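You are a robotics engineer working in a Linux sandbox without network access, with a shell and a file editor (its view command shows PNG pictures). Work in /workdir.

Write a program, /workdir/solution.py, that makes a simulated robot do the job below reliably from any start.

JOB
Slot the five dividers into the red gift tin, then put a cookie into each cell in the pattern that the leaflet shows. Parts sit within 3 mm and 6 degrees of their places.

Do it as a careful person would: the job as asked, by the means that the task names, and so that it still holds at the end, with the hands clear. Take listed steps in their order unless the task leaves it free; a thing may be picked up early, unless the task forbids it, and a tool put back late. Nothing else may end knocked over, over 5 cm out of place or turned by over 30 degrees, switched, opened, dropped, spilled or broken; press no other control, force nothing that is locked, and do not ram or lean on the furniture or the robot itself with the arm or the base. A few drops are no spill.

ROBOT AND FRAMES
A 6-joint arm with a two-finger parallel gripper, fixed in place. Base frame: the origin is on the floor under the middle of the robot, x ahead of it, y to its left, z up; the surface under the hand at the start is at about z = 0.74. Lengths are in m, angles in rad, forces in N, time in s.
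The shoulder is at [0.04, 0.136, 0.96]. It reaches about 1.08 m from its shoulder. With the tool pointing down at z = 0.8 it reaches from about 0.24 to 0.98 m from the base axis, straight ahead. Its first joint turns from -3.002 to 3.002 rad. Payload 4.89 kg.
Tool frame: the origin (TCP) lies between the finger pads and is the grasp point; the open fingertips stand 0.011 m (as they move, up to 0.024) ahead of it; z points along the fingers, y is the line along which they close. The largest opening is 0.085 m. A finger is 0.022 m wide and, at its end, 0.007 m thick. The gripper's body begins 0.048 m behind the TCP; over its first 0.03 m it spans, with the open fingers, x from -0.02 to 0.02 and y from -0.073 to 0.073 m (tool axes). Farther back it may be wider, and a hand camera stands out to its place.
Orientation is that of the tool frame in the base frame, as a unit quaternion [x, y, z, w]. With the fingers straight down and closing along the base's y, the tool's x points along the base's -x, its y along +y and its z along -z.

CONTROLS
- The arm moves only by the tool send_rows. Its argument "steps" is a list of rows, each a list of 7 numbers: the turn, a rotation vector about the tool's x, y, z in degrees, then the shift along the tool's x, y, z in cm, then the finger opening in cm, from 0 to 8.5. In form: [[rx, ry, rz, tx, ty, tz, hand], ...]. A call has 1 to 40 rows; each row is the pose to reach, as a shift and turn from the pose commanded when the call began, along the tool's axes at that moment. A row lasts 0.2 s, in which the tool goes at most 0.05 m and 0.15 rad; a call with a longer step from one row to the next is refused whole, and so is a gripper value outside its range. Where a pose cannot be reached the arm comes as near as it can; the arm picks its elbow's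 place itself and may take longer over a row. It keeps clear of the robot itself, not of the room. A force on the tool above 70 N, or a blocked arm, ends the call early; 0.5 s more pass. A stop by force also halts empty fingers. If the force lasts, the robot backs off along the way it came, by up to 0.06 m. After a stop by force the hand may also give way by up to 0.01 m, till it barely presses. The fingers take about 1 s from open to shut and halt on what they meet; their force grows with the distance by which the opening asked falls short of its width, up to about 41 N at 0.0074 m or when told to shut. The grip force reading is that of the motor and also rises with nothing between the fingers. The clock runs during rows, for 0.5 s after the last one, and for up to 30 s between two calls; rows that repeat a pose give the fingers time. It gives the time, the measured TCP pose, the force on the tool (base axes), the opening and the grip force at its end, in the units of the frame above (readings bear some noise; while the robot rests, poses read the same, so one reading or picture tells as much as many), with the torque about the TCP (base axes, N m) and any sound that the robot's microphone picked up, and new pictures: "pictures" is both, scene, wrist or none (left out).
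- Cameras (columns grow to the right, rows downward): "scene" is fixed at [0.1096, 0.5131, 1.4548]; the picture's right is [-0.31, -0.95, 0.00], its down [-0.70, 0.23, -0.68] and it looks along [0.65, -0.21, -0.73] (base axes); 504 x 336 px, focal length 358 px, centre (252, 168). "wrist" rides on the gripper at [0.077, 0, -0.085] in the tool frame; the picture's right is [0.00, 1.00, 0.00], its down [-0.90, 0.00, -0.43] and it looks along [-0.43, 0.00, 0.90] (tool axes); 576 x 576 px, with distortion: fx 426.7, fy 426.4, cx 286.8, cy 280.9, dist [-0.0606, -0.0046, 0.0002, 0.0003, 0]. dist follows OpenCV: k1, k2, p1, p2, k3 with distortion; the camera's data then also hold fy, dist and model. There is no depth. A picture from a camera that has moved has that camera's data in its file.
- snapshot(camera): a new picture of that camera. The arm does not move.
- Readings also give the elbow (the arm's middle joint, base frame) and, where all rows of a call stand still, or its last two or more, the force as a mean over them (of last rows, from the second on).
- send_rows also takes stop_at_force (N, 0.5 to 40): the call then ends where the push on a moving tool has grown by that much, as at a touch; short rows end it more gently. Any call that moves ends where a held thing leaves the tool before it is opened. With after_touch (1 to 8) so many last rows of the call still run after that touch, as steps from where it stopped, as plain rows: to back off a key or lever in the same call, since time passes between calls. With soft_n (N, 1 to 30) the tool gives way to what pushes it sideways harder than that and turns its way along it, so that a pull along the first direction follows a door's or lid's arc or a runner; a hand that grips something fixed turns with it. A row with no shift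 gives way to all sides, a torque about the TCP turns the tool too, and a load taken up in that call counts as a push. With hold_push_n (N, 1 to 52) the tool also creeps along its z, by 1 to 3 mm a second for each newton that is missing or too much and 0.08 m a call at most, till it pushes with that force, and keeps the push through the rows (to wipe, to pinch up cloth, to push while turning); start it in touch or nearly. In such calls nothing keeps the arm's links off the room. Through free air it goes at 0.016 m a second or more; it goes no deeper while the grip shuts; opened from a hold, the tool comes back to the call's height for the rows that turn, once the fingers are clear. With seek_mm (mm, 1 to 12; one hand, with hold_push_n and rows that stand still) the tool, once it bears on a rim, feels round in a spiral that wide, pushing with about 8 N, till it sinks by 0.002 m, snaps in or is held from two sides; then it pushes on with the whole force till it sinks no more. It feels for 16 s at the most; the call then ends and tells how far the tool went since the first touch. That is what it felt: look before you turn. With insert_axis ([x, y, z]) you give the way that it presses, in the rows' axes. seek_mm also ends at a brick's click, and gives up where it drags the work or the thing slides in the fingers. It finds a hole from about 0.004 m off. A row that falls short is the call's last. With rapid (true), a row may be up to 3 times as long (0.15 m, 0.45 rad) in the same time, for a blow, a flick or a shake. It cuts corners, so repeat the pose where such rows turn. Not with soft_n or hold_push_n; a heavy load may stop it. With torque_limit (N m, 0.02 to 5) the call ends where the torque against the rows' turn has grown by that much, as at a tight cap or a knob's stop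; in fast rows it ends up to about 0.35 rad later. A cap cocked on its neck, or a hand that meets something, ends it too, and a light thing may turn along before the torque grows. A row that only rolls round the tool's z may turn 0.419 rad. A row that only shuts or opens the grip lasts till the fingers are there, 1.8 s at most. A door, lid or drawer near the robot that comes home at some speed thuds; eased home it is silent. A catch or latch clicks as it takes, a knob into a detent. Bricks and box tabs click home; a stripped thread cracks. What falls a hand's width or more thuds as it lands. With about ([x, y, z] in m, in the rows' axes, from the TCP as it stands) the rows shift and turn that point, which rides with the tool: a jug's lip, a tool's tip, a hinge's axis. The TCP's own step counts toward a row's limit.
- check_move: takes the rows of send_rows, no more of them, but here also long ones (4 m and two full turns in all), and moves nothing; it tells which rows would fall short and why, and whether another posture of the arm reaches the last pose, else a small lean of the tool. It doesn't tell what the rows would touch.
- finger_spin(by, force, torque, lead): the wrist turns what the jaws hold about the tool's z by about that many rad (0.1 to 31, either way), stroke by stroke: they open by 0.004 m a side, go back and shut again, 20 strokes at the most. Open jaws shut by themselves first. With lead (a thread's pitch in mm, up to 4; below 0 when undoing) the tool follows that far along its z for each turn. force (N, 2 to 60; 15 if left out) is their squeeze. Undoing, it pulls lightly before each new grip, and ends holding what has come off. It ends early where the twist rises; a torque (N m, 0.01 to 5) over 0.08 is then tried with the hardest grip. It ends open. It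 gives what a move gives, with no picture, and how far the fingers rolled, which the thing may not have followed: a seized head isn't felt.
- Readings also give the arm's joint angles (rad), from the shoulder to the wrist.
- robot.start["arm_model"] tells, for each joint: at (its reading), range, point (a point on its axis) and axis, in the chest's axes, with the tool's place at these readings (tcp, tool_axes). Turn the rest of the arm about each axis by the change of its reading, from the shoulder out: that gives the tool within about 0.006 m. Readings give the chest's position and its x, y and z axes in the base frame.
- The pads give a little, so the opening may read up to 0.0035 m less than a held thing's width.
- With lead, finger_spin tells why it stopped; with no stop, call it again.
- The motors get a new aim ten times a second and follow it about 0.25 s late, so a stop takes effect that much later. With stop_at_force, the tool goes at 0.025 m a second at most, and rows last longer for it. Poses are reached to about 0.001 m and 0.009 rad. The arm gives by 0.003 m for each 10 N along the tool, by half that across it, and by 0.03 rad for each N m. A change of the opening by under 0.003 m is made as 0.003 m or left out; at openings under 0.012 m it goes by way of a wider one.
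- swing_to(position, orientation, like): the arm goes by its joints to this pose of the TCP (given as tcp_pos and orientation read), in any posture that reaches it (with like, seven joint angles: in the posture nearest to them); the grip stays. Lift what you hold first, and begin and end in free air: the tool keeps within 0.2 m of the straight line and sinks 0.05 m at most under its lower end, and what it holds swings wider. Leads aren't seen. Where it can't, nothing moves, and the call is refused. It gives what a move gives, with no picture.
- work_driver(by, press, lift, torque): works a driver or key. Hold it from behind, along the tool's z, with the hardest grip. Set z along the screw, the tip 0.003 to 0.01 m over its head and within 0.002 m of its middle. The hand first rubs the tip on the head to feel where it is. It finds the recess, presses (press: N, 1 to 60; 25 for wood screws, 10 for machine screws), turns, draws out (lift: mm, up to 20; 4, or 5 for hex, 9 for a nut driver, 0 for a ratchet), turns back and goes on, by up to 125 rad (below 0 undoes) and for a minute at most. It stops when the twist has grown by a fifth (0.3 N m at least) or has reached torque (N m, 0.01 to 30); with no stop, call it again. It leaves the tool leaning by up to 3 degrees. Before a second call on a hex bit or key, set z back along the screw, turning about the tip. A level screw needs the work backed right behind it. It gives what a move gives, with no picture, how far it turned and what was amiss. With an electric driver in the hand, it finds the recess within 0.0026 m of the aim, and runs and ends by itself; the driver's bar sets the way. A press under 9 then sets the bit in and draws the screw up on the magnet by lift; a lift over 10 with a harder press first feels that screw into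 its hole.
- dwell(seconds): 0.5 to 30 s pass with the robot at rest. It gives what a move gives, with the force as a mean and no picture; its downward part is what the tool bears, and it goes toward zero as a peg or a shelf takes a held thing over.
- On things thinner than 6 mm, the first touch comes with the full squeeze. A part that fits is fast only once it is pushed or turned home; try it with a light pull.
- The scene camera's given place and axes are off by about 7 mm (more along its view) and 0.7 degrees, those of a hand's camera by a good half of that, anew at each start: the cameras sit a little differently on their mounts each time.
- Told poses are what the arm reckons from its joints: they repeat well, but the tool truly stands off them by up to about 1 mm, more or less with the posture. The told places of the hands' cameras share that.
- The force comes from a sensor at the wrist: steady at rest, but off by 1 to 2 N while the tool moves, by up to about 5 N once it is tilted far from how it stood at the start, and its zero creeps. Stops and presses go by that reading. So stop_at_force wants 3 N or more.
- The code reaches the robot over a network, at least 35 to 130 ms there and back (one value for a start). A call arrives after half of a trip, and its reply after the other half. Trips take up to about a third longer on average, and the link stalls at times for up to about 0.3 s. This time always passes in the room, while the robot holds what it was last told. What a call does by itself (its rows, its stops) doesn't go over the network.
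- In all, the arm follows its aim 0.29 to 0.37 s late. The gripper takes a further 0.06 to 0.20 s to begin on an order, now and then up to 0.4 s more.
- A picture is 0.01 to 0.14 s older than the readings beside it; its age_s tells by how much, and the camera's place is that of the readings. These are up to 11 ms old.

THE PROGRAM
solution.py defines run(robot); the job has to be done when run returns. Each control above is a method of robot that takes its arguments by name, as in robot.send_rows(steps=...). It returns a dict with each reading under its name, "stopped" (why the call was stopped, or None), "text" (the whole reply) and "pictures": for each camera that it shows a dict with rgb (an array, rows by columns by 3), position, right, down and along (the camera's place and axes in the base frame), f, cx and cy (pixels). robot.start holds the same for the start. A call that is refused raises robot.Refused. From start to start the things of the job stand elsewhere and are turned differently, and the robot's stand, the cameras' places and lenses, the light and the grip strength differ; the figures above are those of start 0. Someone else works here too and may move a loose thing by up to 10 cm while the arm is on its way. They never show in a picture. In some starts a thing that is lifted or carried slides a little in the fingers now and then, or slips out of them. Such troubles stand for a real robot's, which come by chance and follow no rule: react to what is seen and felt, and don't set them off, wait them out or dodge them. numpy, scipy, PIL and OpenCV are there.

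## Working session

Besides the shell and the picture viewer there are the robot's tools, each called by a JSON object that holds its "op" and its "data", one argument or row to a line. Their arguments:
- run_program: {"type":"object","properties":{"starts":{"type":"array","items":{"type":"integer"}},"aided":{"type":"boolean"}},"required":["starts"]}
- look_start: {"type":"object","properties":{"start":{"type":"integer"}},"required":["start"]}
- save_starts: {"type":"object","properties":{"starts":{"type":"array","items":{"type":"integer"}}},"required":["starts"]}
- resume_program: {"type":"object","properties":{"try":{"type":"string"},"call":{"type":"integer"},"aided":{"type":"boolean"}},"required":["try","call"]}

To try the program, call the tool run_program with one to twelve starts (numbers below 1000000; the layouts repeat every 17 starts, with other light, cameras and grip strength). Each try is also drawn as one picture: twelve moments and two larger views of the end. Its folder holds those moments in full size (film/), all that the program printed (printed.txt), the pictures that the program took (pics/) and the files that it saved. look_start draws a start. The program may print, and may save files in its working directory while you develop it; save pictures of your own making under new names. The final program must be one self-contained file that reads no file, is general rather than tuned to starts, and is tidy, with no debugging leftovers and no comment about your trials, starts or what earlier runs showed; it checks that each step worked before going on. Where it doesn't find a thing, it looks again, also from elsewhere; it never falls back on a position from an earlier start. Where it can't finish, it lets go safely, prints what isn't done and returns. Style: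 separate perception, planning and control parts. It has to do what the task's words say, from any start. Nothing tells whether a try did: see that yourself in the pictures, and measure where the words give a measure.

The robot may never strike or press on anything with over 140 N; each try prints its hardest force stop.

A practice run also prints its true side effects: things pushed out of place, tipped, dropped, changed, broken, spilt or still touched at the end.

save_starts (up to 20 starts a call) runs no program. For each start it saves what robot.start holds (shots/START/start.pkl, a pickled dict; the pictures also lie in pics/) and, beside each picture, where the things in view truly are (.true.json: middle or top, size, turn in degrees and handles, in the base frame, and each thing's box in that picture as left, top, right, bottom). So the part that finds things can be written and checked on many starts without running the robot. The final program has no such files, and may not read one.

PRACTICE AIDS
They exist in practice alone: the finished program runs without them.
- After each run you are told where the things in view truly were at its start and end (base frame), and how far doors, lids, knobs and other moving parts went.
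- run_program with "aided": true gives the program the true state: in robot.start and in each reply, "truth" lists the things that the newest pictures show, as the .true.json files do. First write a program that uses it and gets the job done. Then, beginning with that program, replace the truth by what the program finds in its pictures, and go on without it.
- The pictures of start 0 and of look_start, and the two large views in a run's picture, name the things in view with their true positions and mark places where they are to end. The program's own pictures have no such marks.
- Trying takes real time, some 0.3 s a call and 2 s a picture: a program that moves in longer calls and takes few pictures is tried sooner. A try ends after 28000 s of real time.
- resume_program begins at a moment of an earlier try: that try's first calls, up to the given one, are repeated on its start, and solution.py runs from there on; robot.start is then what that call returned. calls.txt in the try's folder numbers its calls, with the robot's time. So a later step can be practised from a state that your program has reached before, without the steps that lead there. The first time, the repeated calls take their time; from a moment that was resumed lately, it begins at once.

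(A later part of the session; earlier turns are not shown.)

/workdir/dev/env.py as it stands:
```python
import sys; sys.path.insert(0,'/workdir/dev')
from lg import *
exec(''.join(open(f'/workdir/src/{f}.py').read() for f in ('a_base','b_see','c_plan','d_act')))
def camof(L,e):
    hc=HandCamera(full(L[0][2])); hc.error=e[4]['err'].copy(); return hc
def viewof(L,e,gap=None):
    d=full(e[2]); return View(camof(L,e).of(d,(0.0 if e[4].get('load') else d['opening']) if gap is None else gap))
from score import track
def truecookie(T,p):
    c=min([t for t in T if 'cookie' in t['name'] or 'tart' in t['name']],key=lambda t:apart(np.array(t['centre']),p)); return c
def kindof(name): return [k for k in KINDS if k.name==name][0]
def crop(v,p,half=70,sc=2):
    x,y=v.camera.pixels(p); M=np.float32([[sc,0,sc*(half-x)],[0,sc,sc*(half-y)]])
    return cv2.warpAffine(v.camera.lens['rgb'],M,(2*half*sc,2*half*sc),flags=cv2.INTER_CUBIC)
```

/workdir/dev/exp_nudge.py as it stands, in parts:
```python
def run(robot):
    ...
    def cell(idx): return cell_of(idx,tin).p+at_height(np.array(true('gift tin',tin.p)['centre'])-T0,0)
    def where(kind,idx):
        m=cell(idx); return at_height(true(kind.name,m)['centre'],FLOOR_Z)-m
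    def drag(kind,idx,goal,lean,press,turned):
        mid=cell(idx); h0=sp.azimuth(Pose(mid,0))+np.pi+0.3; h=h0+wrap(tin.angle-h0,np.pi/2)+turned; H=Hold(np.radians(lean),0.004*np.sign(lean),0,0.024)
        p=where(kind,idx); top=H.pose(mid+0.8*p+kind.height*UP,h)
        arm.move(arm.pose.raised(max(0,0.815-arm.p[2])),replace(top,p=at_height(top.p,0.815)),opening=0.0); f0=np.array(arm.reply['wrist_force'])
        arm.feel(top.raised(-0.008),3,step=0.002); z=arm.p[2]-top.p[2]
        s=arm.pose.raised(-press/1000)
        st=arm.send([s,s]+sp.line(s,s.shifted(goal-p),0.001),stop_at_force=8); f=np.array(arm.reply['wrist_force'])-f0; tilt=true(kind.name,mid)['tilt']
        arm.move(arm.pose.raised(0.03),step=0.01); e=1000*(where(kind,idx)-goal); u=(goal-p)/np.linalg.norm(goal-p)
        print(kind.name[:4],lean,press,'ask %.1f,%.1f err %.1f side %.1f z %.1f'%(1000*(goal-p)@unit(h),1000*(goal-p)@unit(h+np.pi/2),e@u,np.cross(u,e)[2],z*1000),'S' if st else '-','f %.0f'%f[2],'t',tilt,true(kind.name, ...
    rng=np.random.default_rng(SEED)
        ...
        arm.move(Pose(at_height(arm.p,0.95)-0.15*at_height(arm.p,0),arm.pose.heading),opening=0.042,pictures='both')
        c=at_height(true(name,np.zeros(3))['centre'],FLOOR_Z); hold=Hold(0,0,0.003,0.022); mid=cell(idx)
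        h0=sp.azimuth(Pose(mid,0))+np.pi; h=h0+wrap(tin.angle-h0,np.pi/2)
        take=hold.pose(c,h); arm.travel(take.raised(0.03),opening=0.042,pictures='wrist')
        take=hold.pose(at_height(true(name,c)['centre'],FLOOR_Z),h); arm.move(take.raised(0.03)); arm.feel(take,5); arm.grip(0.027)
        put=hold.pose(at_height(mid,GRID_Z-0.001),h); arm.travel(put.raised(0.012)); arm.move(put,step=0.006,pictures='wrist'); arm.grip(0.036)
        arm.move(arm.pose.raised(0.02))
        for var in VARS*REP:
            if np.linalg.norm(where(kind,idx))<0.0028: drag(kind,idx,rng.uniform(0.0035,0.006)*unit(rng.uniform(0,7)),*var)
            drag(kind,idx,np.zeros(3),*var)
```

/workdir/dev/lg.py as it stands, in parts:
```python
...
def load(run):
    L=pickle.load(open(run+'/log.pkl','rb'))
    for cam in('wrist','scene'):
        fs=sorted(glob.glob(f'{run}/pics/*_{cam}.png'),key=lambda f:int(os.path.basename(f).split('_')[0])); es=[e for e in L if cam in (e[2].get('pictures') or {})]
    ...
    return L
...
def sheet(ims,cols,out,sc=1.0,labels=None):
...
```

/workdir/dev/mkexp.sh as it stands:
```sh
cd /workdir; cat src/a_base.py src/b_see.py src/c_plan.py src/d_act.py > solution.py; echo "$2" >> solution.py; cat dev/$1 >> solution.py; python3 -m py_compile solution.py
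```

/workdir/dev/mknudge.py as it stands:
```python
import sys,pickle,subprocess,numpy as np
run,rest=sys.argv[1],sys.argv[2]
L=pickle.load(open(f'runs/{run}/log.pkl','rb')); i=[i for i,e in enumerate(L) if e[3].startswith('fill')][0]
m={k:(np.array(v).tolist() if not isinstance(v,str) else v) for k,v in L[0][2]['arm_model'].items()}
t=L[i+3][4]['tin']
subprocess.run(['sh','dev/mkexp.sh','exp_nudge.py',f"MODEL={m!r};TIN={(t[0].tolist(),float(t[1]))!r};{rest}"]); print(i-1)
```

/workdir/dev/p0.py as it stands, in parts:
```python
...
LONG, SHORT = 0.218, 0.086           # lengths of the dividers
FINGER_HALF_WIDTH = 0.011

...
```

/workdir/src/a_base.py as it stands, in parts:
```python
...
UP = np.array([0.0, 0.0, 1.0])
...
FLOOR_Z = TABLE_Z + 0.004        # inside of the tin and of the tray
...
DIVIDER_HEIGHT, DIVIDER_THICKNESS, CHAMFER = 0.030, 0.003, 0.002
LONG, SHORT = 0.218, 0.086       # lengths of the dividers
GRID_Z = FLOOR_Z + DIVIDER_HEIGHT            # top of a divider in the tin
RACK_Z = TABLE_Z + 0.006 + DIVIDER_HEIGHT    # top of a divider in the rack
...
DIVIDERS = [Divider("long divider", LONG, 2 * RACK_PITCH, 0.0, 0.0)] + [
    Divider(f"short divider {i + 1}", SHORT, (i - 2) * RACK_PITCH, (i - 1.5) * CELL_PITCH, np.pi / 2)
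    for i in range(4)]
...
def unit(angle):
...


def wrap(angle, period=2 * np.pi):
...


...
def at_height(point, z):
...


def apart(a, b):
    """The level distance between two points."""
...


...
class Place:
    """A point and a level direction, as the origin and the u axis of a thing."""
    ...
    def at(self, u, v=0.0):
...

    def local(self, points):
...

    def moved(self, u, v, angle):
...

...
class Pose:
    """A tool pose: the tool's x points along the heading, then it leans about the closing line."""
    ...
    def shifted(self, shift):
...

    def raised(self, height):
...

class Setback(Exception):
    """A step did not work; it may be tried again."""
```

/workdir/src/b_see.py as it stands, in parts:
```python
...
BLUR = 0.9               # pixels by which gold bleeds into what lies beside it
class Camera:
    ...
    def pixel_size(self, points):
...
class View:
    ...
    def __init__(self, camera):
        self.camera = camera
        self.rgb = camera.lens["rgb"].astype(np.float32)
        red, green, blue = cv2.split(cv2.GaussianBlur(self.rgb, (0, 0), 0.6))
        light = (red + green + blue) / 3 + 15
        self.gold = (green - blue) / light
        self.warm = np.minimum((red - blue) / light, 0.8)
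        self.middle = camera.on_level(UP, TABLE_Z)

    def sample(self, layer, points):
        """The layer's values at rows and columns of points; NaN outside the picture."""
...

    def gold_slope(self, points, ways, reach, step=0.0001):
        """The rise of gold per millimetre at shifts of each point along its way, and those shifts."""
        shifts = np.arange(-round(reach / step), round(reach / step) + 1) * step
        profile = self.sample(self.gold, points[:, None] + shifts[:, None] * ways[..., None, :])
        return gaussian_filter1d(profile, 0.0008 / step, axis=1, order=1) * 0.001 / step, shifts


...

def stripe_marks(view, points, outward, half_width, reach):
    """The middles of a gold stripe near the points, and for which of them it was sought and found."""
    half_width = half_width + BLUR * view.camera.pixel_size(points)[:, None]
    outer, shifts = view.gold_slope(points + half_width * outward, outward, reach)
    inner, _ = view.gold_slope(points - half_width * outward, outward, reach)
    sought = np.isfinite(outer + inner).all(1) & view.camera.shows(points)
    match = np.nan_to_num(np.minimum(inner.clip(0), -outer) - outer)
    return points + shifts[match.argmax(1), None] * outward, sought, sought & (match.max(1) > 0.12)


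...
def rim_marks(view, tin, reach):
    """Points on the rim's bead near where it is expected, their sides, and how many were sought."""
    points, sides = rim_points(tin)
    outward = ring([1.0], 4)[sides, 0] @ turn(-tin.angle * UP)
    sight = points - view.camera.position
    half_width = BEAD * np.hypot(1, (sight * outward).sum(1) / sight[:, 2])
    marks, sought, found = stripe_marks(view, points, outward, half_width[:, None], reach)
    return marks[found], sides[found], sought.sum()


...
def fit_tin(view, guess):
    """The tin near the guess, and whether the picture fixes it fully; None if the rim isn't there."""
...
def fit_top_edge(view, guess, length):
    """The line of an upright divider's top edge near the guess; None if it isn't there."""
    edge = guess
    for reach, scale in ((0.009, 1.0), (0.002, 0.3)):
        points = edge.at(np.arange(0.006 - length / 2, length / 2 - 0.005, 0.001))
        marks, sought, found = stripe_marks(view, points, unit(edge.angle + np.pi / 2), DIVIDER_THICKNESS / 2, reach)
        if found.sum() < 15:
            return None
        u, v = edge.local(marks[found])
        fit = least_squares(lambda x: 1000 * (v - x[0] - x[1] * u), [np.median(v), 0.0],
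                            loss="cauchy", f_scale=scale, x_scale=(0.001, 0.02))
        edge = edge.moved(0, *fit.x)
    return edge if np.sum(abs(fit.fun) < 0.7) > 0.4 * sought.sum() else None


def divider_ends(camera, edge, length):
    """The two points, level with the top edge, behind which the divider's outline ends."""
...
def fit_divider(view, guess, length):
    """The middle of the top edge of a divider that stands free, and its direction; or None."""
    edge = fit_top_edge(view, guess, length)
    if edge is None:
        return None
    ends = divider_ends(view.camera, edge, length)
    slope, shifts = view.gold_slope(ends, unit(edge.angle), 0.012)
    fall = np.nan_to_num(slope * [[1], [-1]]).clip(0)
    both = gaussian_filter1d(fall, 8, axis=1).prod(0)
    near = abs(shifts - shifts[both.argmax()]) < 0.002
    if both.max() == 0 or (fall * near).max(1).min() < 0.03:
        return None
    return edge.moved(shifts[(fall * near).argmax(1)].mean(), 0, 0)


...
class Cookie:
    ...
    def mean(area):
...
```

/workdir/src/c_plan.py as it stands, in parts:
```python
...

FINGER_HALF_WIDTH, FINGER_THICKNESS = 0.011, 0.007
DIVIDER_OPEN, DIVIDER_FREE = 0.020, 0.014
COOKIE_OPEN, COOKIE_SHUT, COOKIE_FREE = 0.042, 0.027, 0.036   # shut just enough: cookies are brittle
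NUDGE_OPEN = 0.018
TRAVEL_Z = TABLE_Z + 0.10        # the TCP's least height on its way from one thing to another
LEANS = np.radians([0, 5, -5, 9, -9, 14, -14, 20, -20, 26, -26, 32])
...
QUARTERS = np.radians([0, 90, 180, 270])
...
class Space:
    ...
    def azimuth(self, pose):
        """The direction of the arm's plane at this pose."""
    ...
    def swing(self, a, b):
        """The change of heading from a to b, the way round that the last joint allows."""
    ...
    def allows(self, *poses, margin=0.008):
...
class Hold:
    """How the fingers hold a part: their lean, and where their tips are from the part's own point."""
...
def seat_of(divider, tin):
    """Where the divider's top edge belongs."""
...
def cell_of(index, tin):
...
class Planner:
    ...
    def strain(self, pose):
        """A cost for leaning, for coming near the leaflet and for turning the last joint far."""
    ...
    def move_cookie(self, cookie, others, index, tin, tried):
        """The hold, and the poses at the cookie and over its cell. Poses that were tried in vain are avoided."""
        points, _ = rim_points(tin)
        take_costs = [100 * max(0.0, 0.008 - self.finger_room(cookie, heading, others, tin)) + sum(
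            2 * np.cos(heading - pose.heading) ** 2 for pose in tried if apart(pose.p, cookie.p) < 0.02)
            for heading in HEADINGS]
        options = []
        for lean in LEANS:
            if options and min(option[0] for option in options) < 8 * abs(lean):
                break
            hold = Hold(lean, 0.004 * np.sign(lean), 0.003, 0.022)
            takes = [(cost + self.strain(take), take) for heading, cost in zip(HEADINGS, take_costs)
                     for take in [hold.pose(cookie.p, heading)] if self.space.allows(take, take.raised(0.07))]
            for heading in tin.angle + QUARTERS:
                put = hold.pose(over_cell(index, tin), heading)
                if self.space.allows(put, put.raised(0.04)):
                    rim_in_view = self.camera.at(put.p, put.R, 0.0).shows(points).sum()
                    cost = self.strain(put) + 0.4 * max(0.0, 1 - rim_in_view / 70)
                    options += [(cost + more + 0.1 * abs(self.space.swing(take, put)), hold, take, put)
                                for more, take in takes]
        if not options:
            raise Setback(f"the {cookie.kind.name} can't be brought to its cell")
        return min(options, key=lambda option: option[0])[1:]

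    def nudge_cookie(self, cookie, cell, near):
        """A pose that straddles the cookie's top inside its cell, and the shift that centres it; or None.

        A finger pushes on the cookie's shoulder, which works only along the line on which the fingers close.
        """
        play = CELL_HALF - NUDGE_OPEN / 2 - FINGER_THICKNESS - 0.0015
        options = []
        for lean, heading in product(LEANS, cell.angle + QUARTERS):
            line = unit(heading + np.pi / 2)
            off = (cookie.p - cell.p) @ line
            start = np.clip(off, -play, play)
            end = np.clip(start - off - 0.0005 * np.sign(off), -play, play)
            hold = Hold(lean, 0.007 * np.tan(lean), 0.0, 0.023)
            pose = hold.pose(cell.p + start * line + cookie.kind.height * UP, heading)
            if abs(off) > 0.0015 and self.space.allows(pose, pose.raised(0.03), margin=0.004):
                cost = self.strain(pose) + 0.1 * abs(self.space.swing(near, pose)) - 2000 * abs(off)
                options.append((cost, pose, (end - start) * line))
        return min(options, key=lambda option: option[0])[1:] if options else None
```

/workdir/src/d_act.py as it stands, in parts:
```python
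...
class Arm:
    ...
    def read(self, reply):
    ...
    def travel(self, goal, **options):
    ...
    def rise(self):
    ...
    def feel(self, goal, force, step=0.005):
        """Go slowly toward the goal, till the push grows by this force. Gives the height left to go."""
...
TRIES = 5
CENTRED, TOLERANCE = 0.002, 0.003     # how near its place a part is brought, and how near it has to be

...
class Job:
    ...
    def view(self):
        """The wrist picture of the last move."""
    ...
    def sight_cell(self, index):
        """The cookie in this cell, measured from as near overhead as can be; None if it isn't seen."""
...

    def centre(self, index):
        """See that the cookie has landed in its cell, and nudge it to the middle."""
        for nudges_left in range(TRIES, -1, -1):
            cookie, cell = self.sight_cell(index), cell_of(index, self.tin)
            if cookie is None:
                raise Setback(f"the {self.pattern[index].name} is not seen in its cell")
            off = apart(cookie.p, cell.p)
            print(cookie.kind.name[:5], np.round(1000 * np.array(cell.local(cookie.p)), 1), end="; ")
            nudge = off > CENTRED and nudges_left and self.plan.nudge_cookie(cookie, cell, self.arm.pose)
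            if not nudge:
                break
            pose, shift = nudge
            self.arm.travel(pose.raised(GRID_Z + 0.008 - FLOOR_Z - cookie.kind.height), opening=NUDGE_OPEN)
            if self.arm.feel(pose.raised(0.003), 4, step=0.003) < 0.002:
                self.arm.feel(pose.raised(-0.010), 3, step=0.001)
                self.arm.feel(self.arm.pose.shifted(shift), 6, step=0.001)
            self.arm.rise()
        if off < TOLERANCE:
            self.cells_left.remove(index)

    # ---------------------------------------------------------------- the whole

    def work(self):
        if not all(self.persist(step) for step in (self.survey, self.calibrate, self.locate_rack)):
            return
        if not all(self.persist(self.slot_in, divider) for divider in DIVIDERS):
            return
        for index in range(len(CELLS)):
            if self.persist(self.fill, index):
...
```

{"op": "resume_program", "data": {
  "try": "020_start2",
  "call": 68,
  "aided": true
}}

```text
start 2: the program ran to its end; ended at 727 s after 242 calls; force stops 0; side effects: none; picture: runs/026_start2/film.png
truly, at the start (base frame, m): gift tin middle [0.734, 0.407, 0.752], turned -130.0 degrees; long divider middle [1.005, 0.181, 0.761], turned 45.0 degrees; short divider middle [0.909, 0.277, 0.761], turned 45.0 degrees; short divider middle [0.933, 0.253, 0.761], turned 45.0 degrees; short divider middle [0.957, 0.229, 0.761], turned 45.0 degrees; short divider middle [0.981, 0.205, 0.761], turned 45.0 degrees; pineapple tart middle [0.587, 0.576, 0.755], turned -115.0 degrees; pineapple tart middle [0.627, 0.532, 0.755], turned -146.0 degrees; pandan cookie middle [0.667, 0.647, 0.752], turned 51.0 degrees; pandan cookie middle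 [0.709, 0.602, 0.752], turned 6.0 degrees; chocolate cashew cookie middle [0.508, 0.504, 0.754], turned 104.0 degrees; chocolate cashew cookie middle [0.549, 0.46, 0.754], turned -162.0 degrees; strawberry cookie middle [0.627, 0.611, 0.752], turned 76.0 degrees; strawberry cookie middle [0.669, 0.567, 0.752], turned -129.0 degrees; snow cookie middle [0.548, 0.541, 0.754], turned 121.0 degrees; snow cookie middle [0.587, 0.493, 0.754], turned -11.0 degrees
truly, at the end (base frame, m): gift tin middle [0.734, 0.407, 0.752], turned -130.0 degrees; long divider middle [0.734, 0.407, 0.759], turned 50.0 degrees; short divider middle [0.692, 0.357, 0.759], turned 140.0 degrees; short divider middle [0.72, 0.391, 0.759], turned 140.0 degrees; short divider middle [0.749, 0.424, 0.759], turned 140.0 degrees; short divider middle [0.777, 0.458, 0.759], turned 140.0 degrees; pineapple tart middle [0.587, 0.576, 0.755], turned -115.0 degrees; pineapple tart middle [0.693, 0.39, 0.755], turned -147.0 degrees; pandan cookie middle [0.662, 0.354, 0.752], turned 51.0 degrees; pandan cookie middle [0.709, 0.602, 0.752], turned 6.0 degrees; chocolate cashew cookie middle [0.72, 0.423, 0.754], turned 108.0 degrees; chocolate cashew cookie middle [0.549, 0.46, 0.754], turned -162.0 degrees; strawberry cookie middle [0.725, 0.36, 0.752], turned 79.0 degrees; strawberry cookie middle [0.669, 0.567, 0.752], turned -129.0 degrees; snow cookie middle [0.548, 0.541, 0.754], turned 121.0 degrees; snow cookie middle [0.781, 0.427, 0.754], turned -7.0 degrees
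rr 0.2 side -0.2 z -0.3 - f 3 t 0 0 tin 0
snow 0 1 ask 0.6,-5.0 err -0.1 side -0.4 z -0.3 - f 2 t 0 0 tin 0
snow -9 1 ask 3.7,3.2 err -2.8 side -0.1 z -0.9 - f 2 t 0 0 tin 0
snow -9 1 ask -1.5,-0.9 err -0.8 side 0.1 z -0.8 - f 3 t 0 0 tin 0
snow -14 1 ask 3.5,1.5 err -3.8 side -0.0 z -1.0 - f 2 t 2 0 tin 0
snow -14 1 ask -0.7,-0.3 err 0.2 side 0.3 z -0.8 - f 3 t 0 0 tin 0
snow -20 1 ask 4.3,4.4 err -5.2 side -0.1 z -0.9 - f 5 t 12 0 tin 0
snow -20 1 ask -0.7,-0.3 err -0.5 side -0.9 z -0.9 - f 3 t 0 0 tin 0
choc 0 1 ask -4.1,-2.3 err 0.2 side 0.9 z -0.3 - f 3 t 0 0 tin 0
choc 0 1 ask 3.8,2.7 err 0.3 side 0.3 z -0.4 - f 4 t 0 0 tin 0
choc 0 1 ask -2.3,-3.9 err 0.5 side -0.7 z -0.4 - f 2 t 0 0 tin 0
choc 0 1 ask 2.8,4.0 err 0.2 side -0.4 z -0.1 - f 3 t 0 0 tin 0
choc -9 1 ask 0.9,5.2 err -0.3 side -0.3 z -1.6 - f 3 t 0 0 tin 0
choc -9 1 ask -1.2,-5.3 err -1.8 side -0.2 z -1.5 - f 1 t 0 0 tin 0
choc -14 1 ask -3.5,0.9 err 0.0 side -0.1 z -2.1 - f 2 t 0 0 tin 0
choc -14 1 ask 3.3,-2.9 err -1.4 side -0.5 z -2.1 - f 4 t 0 0 tin 0
choc -20 1 ask 4.5,2.9 err -5.5 side 1.0 z -2.5 - f 0 t 0 0 tin 0
choc -20 1 ask 2.0,-1.4 err -2.4 side 0.0 z -2.4 - f 2 t 0 0 tin 0
stra 0 1 ask -3.1,0.0 err -0.3 side -0.2 z -0.3 - f 4 t 0 0 tin 0
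stra 0 1 ask 3.4,-0.8 err 0.1 side -0.2 z -0.1 - f 4 t 0 0 tin 0
stra 0 1 ask 3.6,2.3 err -0.3 side 0.5 z -0.2 - f 3 t 0 0 tin 0
stra 0 1 ask -2.8,-2.5 err -0.8 side -0.1 z -0.2 - f 3 t 0 0 tin 0
stra -9 1 ask -1.2,4.4 err -1.9 side -1.0 z -0.3 - f 4 t 0 0 tin 0
stra -9 1 ask 0.3,-3.3 err -0.3 side 0.8 z -0.2 - f 3 t 0 0 tin 0
stra -14 1 ask 1.2,-5.1 err -0.3 side -0.9 z -0.3 - f 3 t 0 0 tin 0
stra -14 1 ask -1.0,4.6 err -1.2 side -0.4 z -0.3 - f 3 t 0 0 tin 0
stra -20 1 ask 4.1,1.7 err 1.0 side -0.4 z -0.1 - f 4 t 0 0 tin 0
stra -20 1 ask -5.8,-0.6 err 0.5 side -0.6 z -0.1 - f 4 t 0 0 tin 0
pand 0 1 ask 2.5,-4.4 err 0.0 side -0.1 z -0.3 - f 2 t 0 0 tin 0
pand 0 1 ask -3.2,4.7 err -0.6 side -0.5 z -0.4 - f 3 t 0 0 tin 0
pand 0 1 ask 1.8,-4.7 err -1.0 side 0.4 z -0.3 - f 3 t 0 0 tin 0
pand 0 1 ask -1.6,4.5 err -1.0 side 1.4 z -0.3 - f 3 t 0 0 tin 0
pand -9 1 ask 3.4,-1.9 err -2.0 side -0.7 z -0.8 - f 2 t 0 0 tin 0
pand -9 1 ask -2.7,2.5 err -0.7 side -0.4 z -0.7 - f 3 t 0 0 tin 0
pand -14 1 ask -1.2,-5.0 err -0.1 side -0.0 z -0.7 - f 3 t 0 0 tin 0
pand -14 1 ask 0.4,5.1 err -0.2 side -0.8 z -0.6 - f 4 t 0 0 tin 0
pand -20 1 ask -4.7,-2.6 err 0.7 side 0.1 z -0.6 - f 3 t 0 0 tin 0
pand -20 1 ask 4.5,3.3 err 0.4 side 0.4 z -0.7 - f 4 t 0 0 tin 0
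```

```bash
cd /workdir && head -12 runs/026_start2/printed.txt; python3 - <<'E'
s=open('dev/exp_nudge.py').read()
s=s.replace("def drag(kind,idx,goal,lean,press,turned):","def drag(kind,idx,goal,lean,press,turned,along):").replace("0.004*np.sign(lean)","along/1000*np.sign(lean)").replace("print(kind.name[:4],lean,press,","print(kind.name[:4],lean,along,")
s=s.replace("""            if np.linalg.norm(where(kind,idx))<0.0028: drag(kind,idx,rng.uniform(0.0035,0.006)*unit(rng.uniform(0,7)),*var)
            drag(kind,idx,np.zeros(3),*var)
""","""          mid=cell(idx); h0=sp.azimuth(Pose(mid,0))+np.pi+0.3; h=h0+wrap(tin.angle-h0,np.pi/2)
          for q in (1,3,0,2):
            drag(kind,idx,0.0045*unit(h+q*np.pi/2),0,1,0,0,quiet=True)
            drag(kind,idx,np.zeros(3),*var)
""").replace("turned,along):","turned,along,quiet=False):").replace("        print(kind.name[:4],lean","        quiet or print(kind.name[:4],lean")
open('dev/exp_nudge.py','w').write(s)
E
python3 dev/mknudge.py 020_start2 "SEED=2;REP=1;JOBS=[('pine',1),('snow',8)];VARS=[(-14,1,0,0),(-14,1,0,4),(-20,1,0,0),(-20,1,0,4)]"
```

```text
pine 0 1 ask -1.1,-6.6 err 1.2 side -0.2 z -0.8 - f 2 t 0 0 tin 0
pine 0 1 ask 1.9,5.0 err 0.5 side 0.1 z -0.6 - f 2 t 0 0 tin 0
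pine 0 1 ask 0.8,5.5 err -0.6 side -0.5 z -0.7 - f 3 t 0 0 tin 0
pine 0 1 ask -1.7,-4.8 err 0.3 side -0.9 z -0.8 - f 2 t 0 0 tin 0
pine -9 1 ask 2.4,5.3 err -0.0 side 0.5 z -1.3 - f 2 t 1 0 tin 0
pine -9 1 ask -1.9,-4.6 err -0.9 side 1.2 z -1.3 - f 2 t 0 0 tin 0
pine -14 1 ask -5.0,1.5 err -0.2 side 0.3 z -1.7 - f 3 t 0 0 tin 0
pine -14 1 ask 3.4,-1.5 err -3.7 side 0.0 z -2.0 - f 2 t 0 0 tin 0
pine -20 1 ask 3.4,-1.5 err -3.7 side 0.0 z -2.3 - f 2 t 1 0 tin 0
snow 0 1 ask 4.2,1.9 err 0.5 side 0.4 z -0.3 - f 2 t 0 0 tin 0
snow 0 1 ask -3.8,-2.8 err -0.8 side 1.2 z -0.3 - f 3 t 0 0 tin 0
snow 0 1 ask -0.3,6.2 err 0.2 side -0.2 z -0.3 - f 3 t 0 0 tin 0
68
```

{"op": "resume_program", "data": {
  "try": "020_start2",
  "call": 68,
  "aided": true
}}

```text
start 2: the program ran to its end; ended at 795 s after 275 calls; force stops 0; side effects: none; picture: runs/027_start2/film.png
truly, at the start (base frame, m): gift tin middle [0.734, 0.407, 0.752], turned -130.0 degrees; long divider middle [1.005, 0.181, 0.761], turned 45.0 degrees; short divider middle [0.909, 0.277, 0.761], turned 45.0 degrees; short divider middle [0.933, 0.253, 0.761], turned 45.0 degrees; short divider middle [0.957, 0.229, 0.761], turned 45.0 degrees; short divider middle [0.981, 0.205, 0.761], turned 45.0 degrees; pineapple tart middle [0.587, 0.576, 0.755], turned -115.0 degrees; pineapple tart middle [0.627, 0.532, 0.755], turned -146.0 degrees; pandan cookie middle [0.667, 0.647, 0.752], turned 51.0 degrees; pandan cookie middle [0.709, 0.602, 0.752], turned 6.0 degrees; chocolate cashew cookie middle [0.508, 0.504, 0.754], turned 104.0 degrees; chocolate cashew cookie middle [0.549, 0.46, 0.754], turned -162.0 degrees; strawberry cookie middle [0.627, 0.611, 0.752], turned 76.0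 degrees; strawberry cookie middle [0.669, 0.567, 0.752], turned -129.0 degrees; snow cookie middle [0.548, 0.541, 0.754], turned 121.0 degrees; snow cookie middle [0.587, 0.493, 0.754], turned -11.0 degrees
truly, at the end (base frame, m): gift tin middle [0.734, 0.408, 0.752], turned -130.0 degrees; long divider middle [0.734, 0.408, 0.759], turned 50.0 degrees; short divider middle [0.72, 0.392, 0.759], turned 140.0 degrees; short divider middle [0.749, 0.425, 0.759], turned 140.0 degrees; short divider middle [0.777, 0.458, 0.759], turned 140.0 degrees; pineapple tart middle [0.587, 0.576, 0.755], turned -115.0 degrees; pineapple tart middle [0.693, 0.393, 0.755], turned -146.0 degrees; pandan cookie middle [0.667, 0.647, 0.752], turned 51.0 degrees; pandan cookie middle [0.709, 0.602, 0.752], turned 6.0 degrees; chocolate cashew cookie middle [0.508, 0.504, 0.754], turned 104.0 degrees; chocolate cashew cookie middle [0.549, 0.46, 0.754], turned -162.0 degrees; strawberry cookie middle [0.627, 0.611, 0.752], turned 76.0 degrees; strawberry cookie middle [0.669, 0.567, 0.752], turned -129.0 degrees; snow cookie middle [0.548, 0.541, 0.754], turned 121.0 degrees; snow cookie middle [0.782, 0.432, 0.754], turned -11.0 degrees; cookie sheet middle [0.608, 0.553, 0.744], turned -48.0 degrees
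pine -14 0 ask 0.3,-4.1 err -1.1 side 0.9 z -2.5 - f 4 t 0 0 tin 0
pine -14 0 ask -0.3,4.5 err -1.5 side 0.9 z -2.6 - f 2 t 0 0 tin 0
pine -14 0 ask -5.1,-0.7 err -0.2 side -0.5 z -2.5 - f 3 t 0 0 tin 0
pine -14 0 ask 4.9,-0.3 err -4.8 side 1.4 z -3.1 - f 0 t 0 0 tin 1
pine -14 4 ask 0.3,-4.1 err -1.3 side -0.5 z -1.7 - f 2 t 0 0 tin 0
pine -14 4 ask 0.3,3.7 err -1.6 side 0.7 z -1.6 - f 3 t 0 0 tin 0
pine -14 4 ask -5.0,0.7 err -0.0 side -0.5 z -1.5 - f 3 t 0 0 tin 0
pine -14 4 ask 3.5,-0.1 err -3.5 side 0.0 z -1.9 - f -0 t 0 0 tin 0
pine -20 0 ask 0.9,-4.9 err -0.5 side 0.2 z -3.1 - f 4 t 2 0 tin 0
pine -20 0 ask -0.3,4.5 err -0.9 side 0.1 z -3.6 - f 2 t 1 0 tin 0
pine -20 0 ask -5.0,0.7 err -0.0 side -0.5 z -3.1 - f 3 t 0 0 tin 0
pine -20 0 ask 4.9,-0.3 err -4.2 side -0.7 z -3.5 - f -0 t 0 0 tin 0
pine -20 4 ask 0.9,-4.9 err -0.5 side 0.2 z -1.7 - f 3 t 1 0 tin 0
pine -20 4 ask -0.3,4.5 err -0.1 side 0.7 z -2.0 - f 2 t 0 0 tin 0
pine -20 4 ask -5.0,0.7 err -0.0 side -0.5 z -1.5 - f 2 t 0 0 tin 0
pine -20 4 ask 4.3,0.5 err -4.3 side 0.0 z -2.3 - f 0 t 0 0 tin 0
snow -14 0 ask -1.1,-4.5 err -0.2 side -0.8 z -2.1 - f 3 t 0 0 tin 0
snow -14 0 ask -1.0,4.7 err -0.3 side 0.1 z -2.0 - f 3 t 0 0 tin 0
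snow -14 0 ask -4.9,0.1 err -0.7 side -0.3 z -1.7 - f 4 t 0 0 tin 0
snow -14 0 ask 3.6,0.7 err -2.8 side 0.5 z -2.4 - f 1 t 0 0 tin 0
snow -14 4 ask -0.4,-3.9 err 0.4 side -0.0 z -0.9 - f 2 t 0 0 tin 0
snow -14 4 ask -0.3,3.9 err -0.4 side 0.1 z -1.0 - f 3 t 0 0 tin 0
snow -14 4 ask -4.9,0.1 err 0.0 side 0.4 z -0.7 - f 2 t 0 0 tin 0
snow -14 4 ask 4.3,-0.0 err -3.5 side 0.6 z -1.1 - f 1 t 1 0 tin 0
snow -20 0 ask -0.4,-3.9 err 0.4 side -0.0 z -2.5 - f 3 t 0 0 tin 0
snow -20 0 ask 0.5,4.6 err -1.1 side 0.7 z -2.1 - f 3 t 1 0 tin 0
snow -20 0 ask -4.9,0.1 err -0.7 side -0.3 z -1.7 - f 3 t 0 0 tin 0
snow -20 0 ask 3.6,0.7 err -4.2 side 0.9 z -2.9 - f -1 t 0 0 tin 0
snow -20 4 ask -0.4,-3.9 err -0.3 side 0.7 z -0.9 - f 3 t 0 0 tin 0
snow -20 4 ask 1.1,3.8 err -0.4 side -0.1 z -1.0 - f 2 t 0 0 tin 0
snow -20 4 ask -3.5,-0.0 err -0.7 side -0.3 z -0.7 - f 3 t 0 0 tin 0
snow -20 4 ask 3.6,0.7 err -3.7 side 0.0 z -1.3 - f 3 t 9 0 tin 0
```

```bash
cd /workdir && python3 - <<'E'
s=open('src/c_plan.py').read()
a=s.index("    def nudge_cookie")
s=s[:a]+'''    def touch_cookie(self, cookie, cell, near):
        """The pose at which the shut fingers touch the top of a cookie in its cell."""
        top = cell.p + 0.8 * (cookie.p - cell.p) + cookie.kind.height * UP
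        poses = [Hold(lean, LOW_SIDE * np.sign(lean), 0.0, 0.024).pose(top, heading)
                 for lean, heading in product(LEANS, cell.angle + QUARTERS)]
        poses = [pose for pose in poses if self.space.allows(pose, pose.raised(0.02), margin=0.004)]
        if not poses:
            raise Setback(f"the {cookie.kind.name} can't be reached in its cell")
        return min(poses, key=lambda pose: self.strain(pose) + 0.1 * abs(self.space.swing(near, pose)))


'''
s=s.replace("NUDGE_OPEN = 0.018\n","LOW_SIDE = 0.004                 # leaning fingers meet a cookie this far toward their lower corner\n").replace("Hold(lean, 0.004 * np.sign(lean), 0.003, 0.022)","Hold(lean, LOW_SIDE * np.sign(lean), 0.003, 0.022)")
s=s.replace("FINGER_HALF_WIDTH, FINGER_THICKNESS = 0.011, 0.007","FINGER_HALF_WIDTH = 0.011")
open('src/c_plan.py','w').write(s)
s=open('src/d_act.py').read()
a=s.index("    def centre("); b=s.index("    # ---------------------------------------------------------------- the whole")
s=s[:a]+'''    def nudge(self, cookie, cell):
        """Press lightly on the cookie's top with shut fingers, and slide it to the middle of its cell."""
        pose = self.plan.touch_cookie(cookie, cell, self.arm.pose)
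        self.arm.travel(pose.raised(GRID_Z + 0.005 - FLOOR_Z - cookie.kind.height), opening=0.0)
        if self.arm.feel(pose.raised(-0.008), 3, step=0.002) < 0.010:
            pressed = self.arm.pose.raised(-0.001)
            self.arm.feel(pressed, 8)
            self.arm.feel(pressed.shifted(cell.p - cookie.p), 8, step=0.001)
        self.arm.rise()

    def centre(self, index):
        """See that the cookie has landed in its cell, and bring it to the middle."""
        for allowed in (CENTRED, CENTRED, 1.5 * CENTRED, 1.5 * CENTRED, np.inf):
            cookie, cell = self.sight_cell(index), cell_of(index, self.tin)
            if cookie is None:
                raise Setback(f"the {self.pattern[index].name} is not seen in its cell")
            print(cookie.kind.name[:2], *np.round(1000 * np.array(cell.local(cookie.p)), 1), end="; ")
            if apart(cookie.p, cell.p) < allowed:
                break
            self.nudge(cookie, cell)
        if apart(cookie.p, cell.p) < TOLERANCE:
            self.cells_left.remove(index)

'''+s[b:]
s=s.replace("CENTRED, TOLERANCE = 0.002, 0.003 ","CENTRED, TOLERANCE = 0.0015, 0.003")
open('src/d_act.py','w').write(s)
E
cat > /tmp/dv.py <<'E'
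exec(open('/workdir/dev/env.py').read())
L=load('runs/024_start11'); ims=[]
for i,e in enumerate(L):
    if 'sight_divider' in e[3] and e[2].get('pictures'):
        v=viewof(L,e); T=[t for t in e[2]['truth'] if 'divider' in t['name'] and t['centre'][2]>0.7605]
        t=min(T,key=lambda t:apart(np.array(t['centre']),np.array(e[2]['tcp_pos']))); ln=LONG if 'long' in t['name'] else SHORT
        g=Place(at_height(t['centre'],RACK_Z),np.radians(t['yaw'])); ed=fit_top_edge(v,g,ln); f=fit_divider(v,g,ln)
        print(i,t['name'],ed and np.round(1000*np.array(g.local(ed.p)),1),f and np.round(1000*np.array(g.local(f.p)),1))
        if ed:
            ends=divider_ends(v.camera,ed,ln); sl,sh=v.gold_slope(ends,unit(ed.angle),0.012); fall=np.nan_to_num(sl*[[1],[-1]]); print('   ',fall.max(1),1000*sh[fall.argmax(1)])
        if len(ims)<12: ims.append(v.camera.lens['rgb'])
sheet(ims,4,'v/a.png',0.65)
E
python3 /tmp/dv.py
```

```text
11 long divider [ 0.  -0.1] [ 0.5 -0.1]
    [0.1722 0.0987] [-0.6  1.7]
22 short divider [-0.  -0.4] [ 0.4 -0.4]
    [0.166 0.157] [0.  0.9]
33 short divider [ 0.  -0.4] [ 0.4 -0.4]
    [0.1581 0.1542] [-0.1  1. ]
34 short divider None None
35 short divider None None
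37 short divider [-0. -0.] [ 0.5 -0. ]
    [0.1668 0.1459] [0. 1.]
48 short divider [-0.   0.2] [-0.2  0.2]
    [0.1644 0.1624] [-0.6  0.2]
60 short divider [-0.   0.9] [-0.8  0.9]
    [0.1706 0.1712] [-1.3 -0.3]
```

View /workdir/v/a.png

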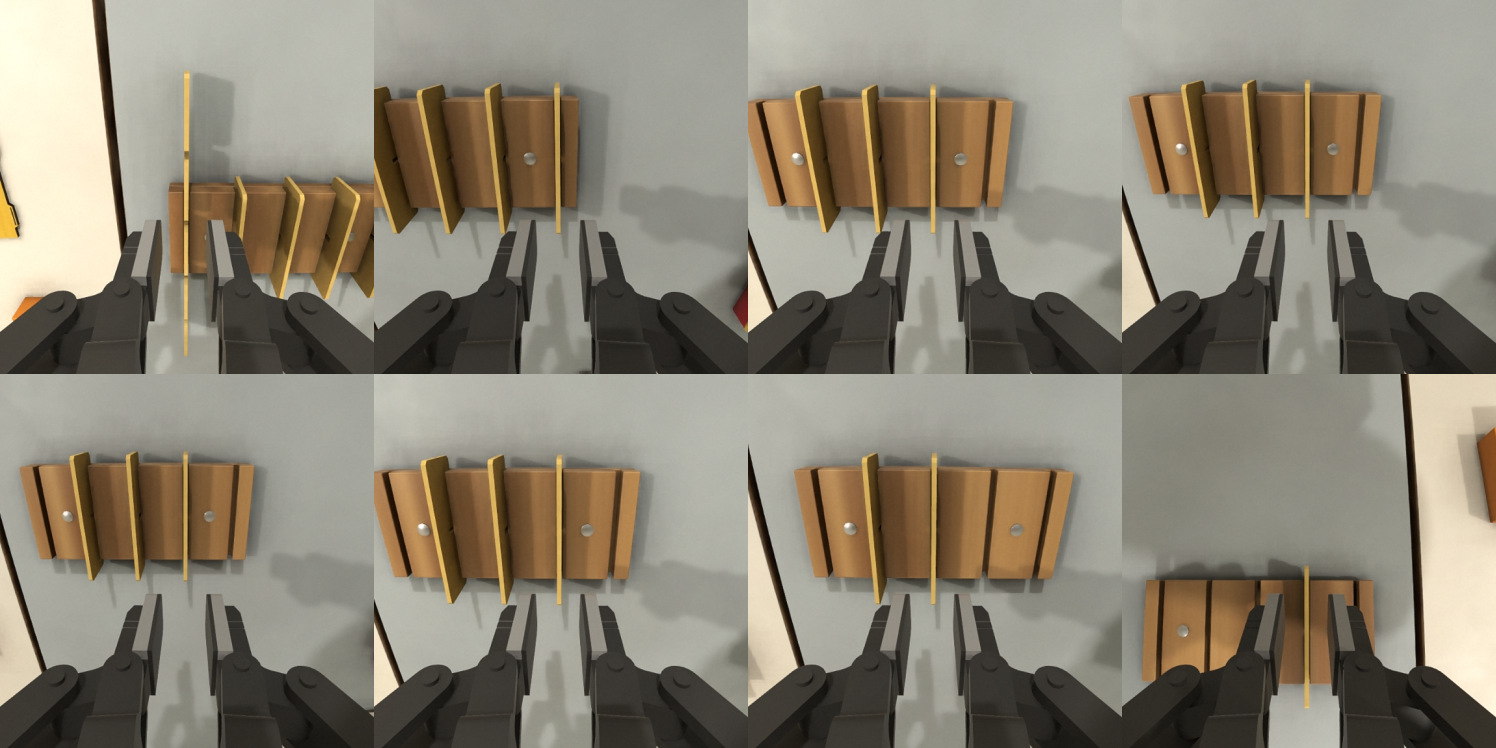

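```bash
cd /workdir && cat > /tmp/dv.py <<'E'
exec(open('/workdir/dev/env.py').read())
L=load('runs/024_start11')
for i in (33,34,35,37):
    e=L[i]; v=viewof(L,e); T=[t for t in e[2]['truth'] if 'divider' in t['name'] and t['centre'][2]>0.7605]
    for t in T:
        g=Place(at_height(t['centre'],RACK_Z),np.radians(t['yaw'])); pts=g.at(np.arange(-0.037,0.038,0.001)); out=unit(g.angle+np.pi/2)
        if abs(g.local(v.camera.position)[1])>0.02: continue
        hw=0.0015+BLUR*v.camera.pixel_size(pts)[:,None]
        o,sh=v.gold_slope(pts+hw*out,out,0.009); n,_=v.gold_slope(pts-hw*out,out,0.009); m=np.nan_to_num(np.minimum(n.clip(0),-o)-o)
        print(i,np.round(m.max(1)[::5],2),np.round(1000*sh[m.argmax(1)][::5],1))
        P=g.at(np.arange(-0.02,0.02,0.001)[:,None],np.arange(-0.005,0.0051,0.001)[None]); print(v.sample(v.rgb,P).mean(0).round().astype(int).tolist(),v.sample(v.gold,P).mean(0).round(2))
E
python3 /tmp/dv.py
```

```text
33 [0.12 0.11 0.12 0.12 0.12 0.12 0.11 0.11 0.11 0.11 0.12 0.12 0.15 0.29 0.28] [-0.3 -0.2 -0.1 -0.2 -0.2 -0.1 -0.2 -0.2 -0.3 -0.3 -0.4 -0.5 -1.  -0.7 -0.7]
[[137, 100, 61], [133, 97, 59], [131, 96, 59], [122, 89, 38], [219, 180, 97], [219, 181, 97], [101, 78, 34], [69, 51, 30], [79, 56, 32], [110, 80, 49], [117, 86, 52]] [0.34 0.34 0.34 0.49 0.46 0.46 0.49 0.33 0.34 0.33 0.34]
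34 [0.15 0.11 0.12 0.12 0.12 0.12 0.11 0.1  0.1  0.1  0.11 0.11 0.09 0.28 0.27] [-0.1  0.   0.   0.1  0.1  0.  -0.1  0.   0.   0.1  0.  -0.1 -0.8 -0.4 -0.4]
[[126, 92, 56], [123, 89, 55], [118, 86, 53], [95, 65, 25], [209, 172, 97], [212, 174, 91], [158, 130, 73], [55, 38, 17], [73, 52, 30], [96, 70, 42], [107, 77, 47]] [0.33 0.33 0.33 0.49 0.44 0.47 0.43 0.43 0.33 0.33 0.34]
35 [0.16 0.12 0.11 0.12 0.12 0.12 0.11 0.1  0.1  0.1  0.11 0.11 0.09 0.28 0.27] [-0.3 -0.3 -0.2 -0.2 -0.2 -0.3 -0.3 -0.1 -0.2 -0.3 -0.3 -0.4 -0.8 -0.7 -0.7]
[[122, 88, 54], [119, 86, 53], [114, 84, 52], [110, 81, 35], [201, 165, 90], [204, 168, 90], [101, 79, 37], [61, 44, 24], [75, 53, 30], [97, 71, 43], [103, 75, 45]] [0.33 0.33 0.34 0.49 0.45 0.45 0.49 0.36 0.33 0.33 0.34]
37 [0.15 0.12 0.12 0.12 0.13 0.13 0.12 0.12 0.11 0.11 0.12 0.12 0.13 0.3  0.29] [ 0.   0.   0.   0.   0.1  0.  -0.1  0.1  0.   0.   0.  -0.1 -0.8 -0.5 -0.6]
[[135, 99, 60], [132, 96, 59], [127, 93, 57], [115, 82, 35], [219, 181, 98], [222, 182, 96], [139, 113, 60], [61, 44, 25], [76, 54, 30], [107, 79, 48], [116, 85, 51]] [0.34 0.34 0.34 0.48 0.45 0.47 0.46 0.36 0.34 0.33 0.34]
```

```bash
cd /workdir && python3 - <<'E'
s=open('src/b_see.py').read()
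s=s.replace("def stripe_marks(view, points, outward, half_width, reach):","def stripe_marks(view, points, outward, half_width, reach, least):").replace("(match.max(1) > 0.12)","(match.max(1) > least)")
s=s.replace("stripe_marks(view, points, outward, half_width[:, None], reach)","stripe_marks(view, points, outward, half_width[:, None], reach, 0.12)")
s=s.replace("""        marks, sought, found = stripe_marks(view, points, unit(edge.angle + np.pi / 2), DIVIDER_THICKNESS / 2, reach)
""","""        across = unit(edge.angle + np.pi / 2)
        marks, sought, found = stripe_marks(view, points, across, DIVIDER_THICKNESS / 2, reach, 0.06)
""")
open('src/b_see.py','w').write(s)
E
cat > dev/chk.py <<'E'
exec(open('/workdir/dev/env.py').read())
for pre in sys.argv[1:]:
  for run in sorted(glob.glob(f'runs/{pre}*')):
    L=load(run); a=[];b=[];c=[]
    for i,e in enumerate(L):
        if not e[2].get('pictures') or 'wrist' not in e[2]['pictures'] or not e[4] or not e[4].get('tin'): continue
        tin=Place(*e[4]['tin'])
        if 'sight_divider' in e[3]:
            v=viewof(L,e); dv=DIVIDERS[5-e[4]['nd']]; T=[t for t in e[2]['truth'] if t['name'][:4]==dv.name[:4] and t['centre'][2]>0.7605]
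            t=min(T,key=lambda t:abs(Place(np.array(t['centre']),np.radians(t['yaw'])).local(v.camera.position)[1]))
            g=Place(at_height(t['centre'],RACK_Z),np.radians(t['yaw'])); f=fit_divider(v,g.moved(0.002,0.002,0.02),dv.length)
            a.append('%.1f,%.1f'%tuple(1000*np.array(g.local(f.p))) if f else 'NONE')
        if 'in_line' in e[3]:
            v=viewof(L,e); dv=DIVIDERS[5-e[4]['nd']]; t,fx=fit_tin(v,tin); seat=seat_of(dv,t or tin); ed=fit_top_edge(v,seat,dv.length)
            nx=DIVIDERS[(6-e[4]['nd'])%5]; ed2=fit_top_edge(v,seat_of(nx,t or tin),nx.length) if e[4]['nd']>1 else None
            b.append(('%.1f'%(1000*abs(seat.local(ed.at(np.array([-.5,.5])*dv.length))[1]).max()) if ed else 'NONE')+('(FP)' if ed2 else ''))
        if 'sight_cell' in e[3]:
            v=viewof(L,e); t,fx=fit_tin(v,tin); c.append('F' if fx else 'p' if t else '-')
    print(run[5:],'rack',*a,'| line',*b,'| cell',''.join(c))
E
python3 dev/chk.py 024
```

```text
024_start11 rack 0.7,-0.1 0.6,-0.4 0.6,-0.4 0.5,-0.1 0.4,-0.4 0.7,-0.2 -0.0,0.2 -0.8,0.9 | line 0.4 0.7 1.0 0.4 0.8 | cell FFFFFFFFFFFFpFFF
024_start14 rack 0.8,0.2 NONE -0.1,-0.0 -0.1,0.0 0.1,0.3 | line 0.4 0.7 1.0 0.2 0.5 0.2 1.2 | cell FFFFFFFFFFFFFFFpFFFFFFFF
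024_start16 rack 1.0,1.0 -0.0,1.2 -0.1,1.1 0.1,0.7 0.0,1.1 0.0,1.0 | line 0.6 0.6 0.5 0.3 0.6 | cell FFFFFFFFFFFFpFpFFF
024_start8 rack 0.6,1.2 -0.0,0.3 -0.2,0.3 -0.9,1.1 -0.8,0.8 | line 0.9 0.2 0.8 0.4 0.6 | cell FFpFpFpFpFpFppFFFFFFFFFFFFF
```

```bash
cd /workdir && cat > /tmp/dv.py <<'E'
exec(open('/workdir/dev/env.py').read())
L=load('runs/024_start14')
i=[i for i,e in enumerate(L) if 'sight_divider' in e[3]][1]; e=L[i]
v=viewof(L,e); T=[t for t in e[2]['truth'] if 'short' in t['name'] and t['centre'][2]>0.7605]
t=min(T,key=lambda t:abs(Place(np.array(t['centre']),np.radians(t['yaw'])).local(v.camera.position)[1]))
g=Place(at_height(t['centre'],RACK_Z),np.radians(t['yaw']))
for gg in (g,g.moved(.002,.002,.02)):
    ed=fit_top_edge(v,gg,SHORT); print(ed and (g.local(ed.p),ed.angle-g.angle))
    pts=gg.at(np.arange(-0.037,0.038,0.001)); m,s,f=stripe_marks(v,pts,unit(gg.angle+np.pi/2),0.0015,0.009,0.06); print(np.round(1000*g.local(m)[1][::3],1),f.sum(),s.sum())
    if ed:
        ends=divider_ends(v.camera,ed,SHORT); sl,sh=v.gold_slope(ends,unit(ed.angle),0.012); fall=np.nan_to_num(sl*[[1],[-1]]); print('   ',fall.max(1),1000*sh[fall.argmax(1)])
sheet([v.camera.lens['rgb']],1,'v/a.png')
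E
python3 /tmp/dv.py
```

```text
((np.float64(3.6451722632685362e-09), np.float64(-6.41599864997557e-05)), np.float64(0.005279403785118375))
[-0.3  8.  -0.3 -0.4 -0.3 -0.2 -0.3 -0.2 -0.  -0.1 -0.1 -0.1  0.1  0.1  0.2  0.3  0.1  0.4  0.3  0.  -0.2 -0.1  0.   0.1  0. ] 75 75
    [0.1736 0.1645] [-0.6  0.2]
((np.float64(0.001869834312655799), np.float64(0.008865460708563597)), np.float64(0.01335898052159934))
[ 8.4  8.3  8.3 -0.3  8.6 -0.1  8.6  8.8  8.8  8.8  8.8  8.8  9.   8.9  9.   8.9  0.1  8.9  0.1 -0.3 -0.1 -0.1  0.1  0.   0. ] 75 75
    [0.0902 0.0086] [ 4.3 -9.1]
```

View /workdir/v/a.png

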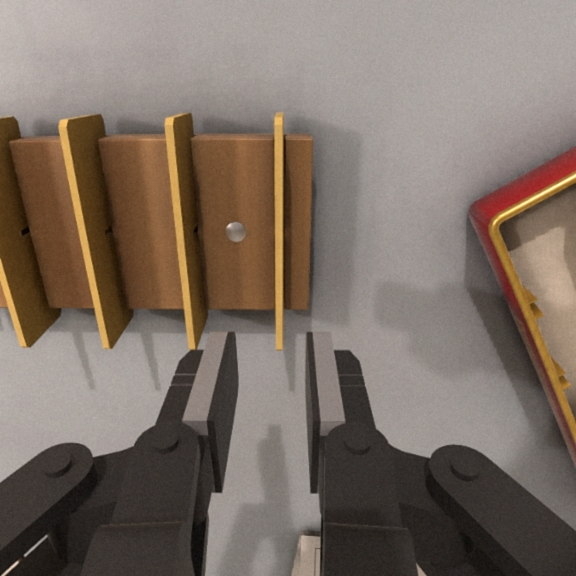

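```bash
cd /workdir && python3 - <<'E'
s=open('src/b_see.py').read()
s=s.replace("def stripe_marks(view, points, outward, half_width, reach, least):","def stripe_marks(view, layer, points, outward, half_width, reach):").replace("(match.max(1) > least)","(match.max(1) > 0.12)")
s=s.replace('"""The middles of a gold stripe near','"""The middles of a stripe in this layer near')
s=s.replace("view.gold_slope(points + half","view.slope(layer, points + half").replace("view.gold_slope(points - half","view.slope(layer, points - half")
s=s.replace("stripe_marks(view, points, outward, half_width[:, None], reach, 0.12)","stripe_marks(view, view.gold, points, outward, half_width[:, None], reach)")
s=s.replace("stripe_marks(view, points, across, DIVIDER_THICKNESS / 2, reach, 0.06)","stripe_marks(view, view.gold_on_wood, points, across, DIVIDER_THICKNESS / 2, reach)")
s=s.replace("view.gold_slope(ends,","view.slope(view.gold, ends,")
s=s.replace('''    def gold_slope(self, points, ways, reach, step=0.0001):
        """The rise of gold per millimetre''','''    def slope(self, layer, points, ways, reach, step=0.0001):
        """The layer's rise per millimetre''').replace("profile = self.sample(self.gold, points[:, None]","profile = self.sample(layer, points[:, None]")
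s=s.replace("        self.warm =","        self.gold_on_wood = np.maximum((2 * green - red - blue) / light, -0.05)\n        self.warm =")
open('src/b_see.py','w').write(s)
s=open('dev/chk.py').read()
s=s.replace("f=fit_divider(v,g.moved(0.002,0.002,0.02),dv.length)","fs=[fit_divider(v,g.moved(0.003,k,0.03),dv.length) for k in (0.005,-0.005,0)]; f=fs[-1] if all(fs) else None; m=stripe_marks(v,v.gold_on_wood,g.at(np.arange(-0.03,0.03,0.001)),unit(g.angle+np.pi/2),0.0015,0.002)[2].mean()")
s=s.replace("a.append('%.1f,%.1f'%tuple(1000*np.array(g.local(f.p))) if f else 'NONE')","a.append('%.1f,%.1f'%tuple(1000*np.array(g.local(f.p)))+('(%.1f)'%m if m<0.9 else '') if f else 'NONE')")
open('dev/chk.py','w').write(s)
E
python3 dev/chk.py 024 020 019; ls dev
```

```text
024_start11 rack 0.8,-0.0(0.8) 0.8,-0.3 0.7,-0.4 0.7,-0.1 0.5,-0.4 0.8,-0.1 0.0,0.2 -0.7,0.9 | line 0.4 0.6 0.8 0.1 0.6 | cell FFFFFFFFFFFFpFFF
024_start14 rack 0.9,0.2(0.8) 0.1,-0.2 0.1,-0.1 0.0,-0.2 0.2,0.0 | line 0.0 0.9 1.1 0.3 NONE NONE NONE | cell FFFFFFFFFFFFFFFpFFFFFFFF
024_start16 rack 1.1,1.1(0.8) -0.0,1.1 -0.1,1.1 0.2,0.6 0.1,1.1 0.1,1.0 | line 0.8 0.5 0.2 0.1 0.6 | cell FFFFFFFFFFFFpFpFFF
024_start8 rack 0.6,1.2(0.8) -0.0,0.3 -0.1,0.3 -0.9,1.1 -0.8,0.8 | line 0.9 0.2 0.7 0.6 0.7 | cell FFpFpFpFpFpFppFFFFFFFFFFFFF
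020_start11 rack 0.5,-0.8(0.8) 0.5,-0.4 0.6,-0.5 -0.1,0.2 -0.4,1.2 | line | cell 
020_start16 rack 0.7,0.9(0.8) -0.5,1.2 -0.2,1.1 -0.2,0.7 -0.2,0.9 | line | cell 
020_start2 rack 0.3,0.8 -0.7,0.2 -0.8,0.1 -0.7,-0.1 -0.5,0.1 | line | cell 
020_start8 rack 0.1,1.2(0.8) -0.2,-0.2 -1.0,-0.1 -0.7,0.6 -0.7,0.4 | line | cell 
019_start0 rack 0.4,0.4 -0.0,1.2 0.0,1.1 -0.1,1.0 0.0,0.9 | line | cell 
019_start2 rack 0.2,1.0(0.9) 0.3,1.0(0.8) 0.2,1.2(0.7) 0.1,1.1(0.8) -0.3,1.0(0.8) 0.2,1.0(0.8) 0.5,1.3(0.7) 0.5,1.0(0.8) -0.4,1.0(0.8) 0.4,0.9(0.8) 0.5,1.2(0.7) 0.4,1.0(0.8) 0.2,1.0 0.3,1.2(0.7) 0.3,1.1(0.8) | line | cell 
base.py
calls.py
chk.py
ctl0.py
drops.py
dropstat.py
env.py
ev.py
events.py
exp1.py
exp_drop.py
exp_nudge.py
incell.py
lg.py
mkexp.sh
mknudge.py
mont.py
oracle.py
p0.py
per0.py
per1.py
per2.py
per3.py
per4.py
proto.py
rec.py
score.py
seq.py
```

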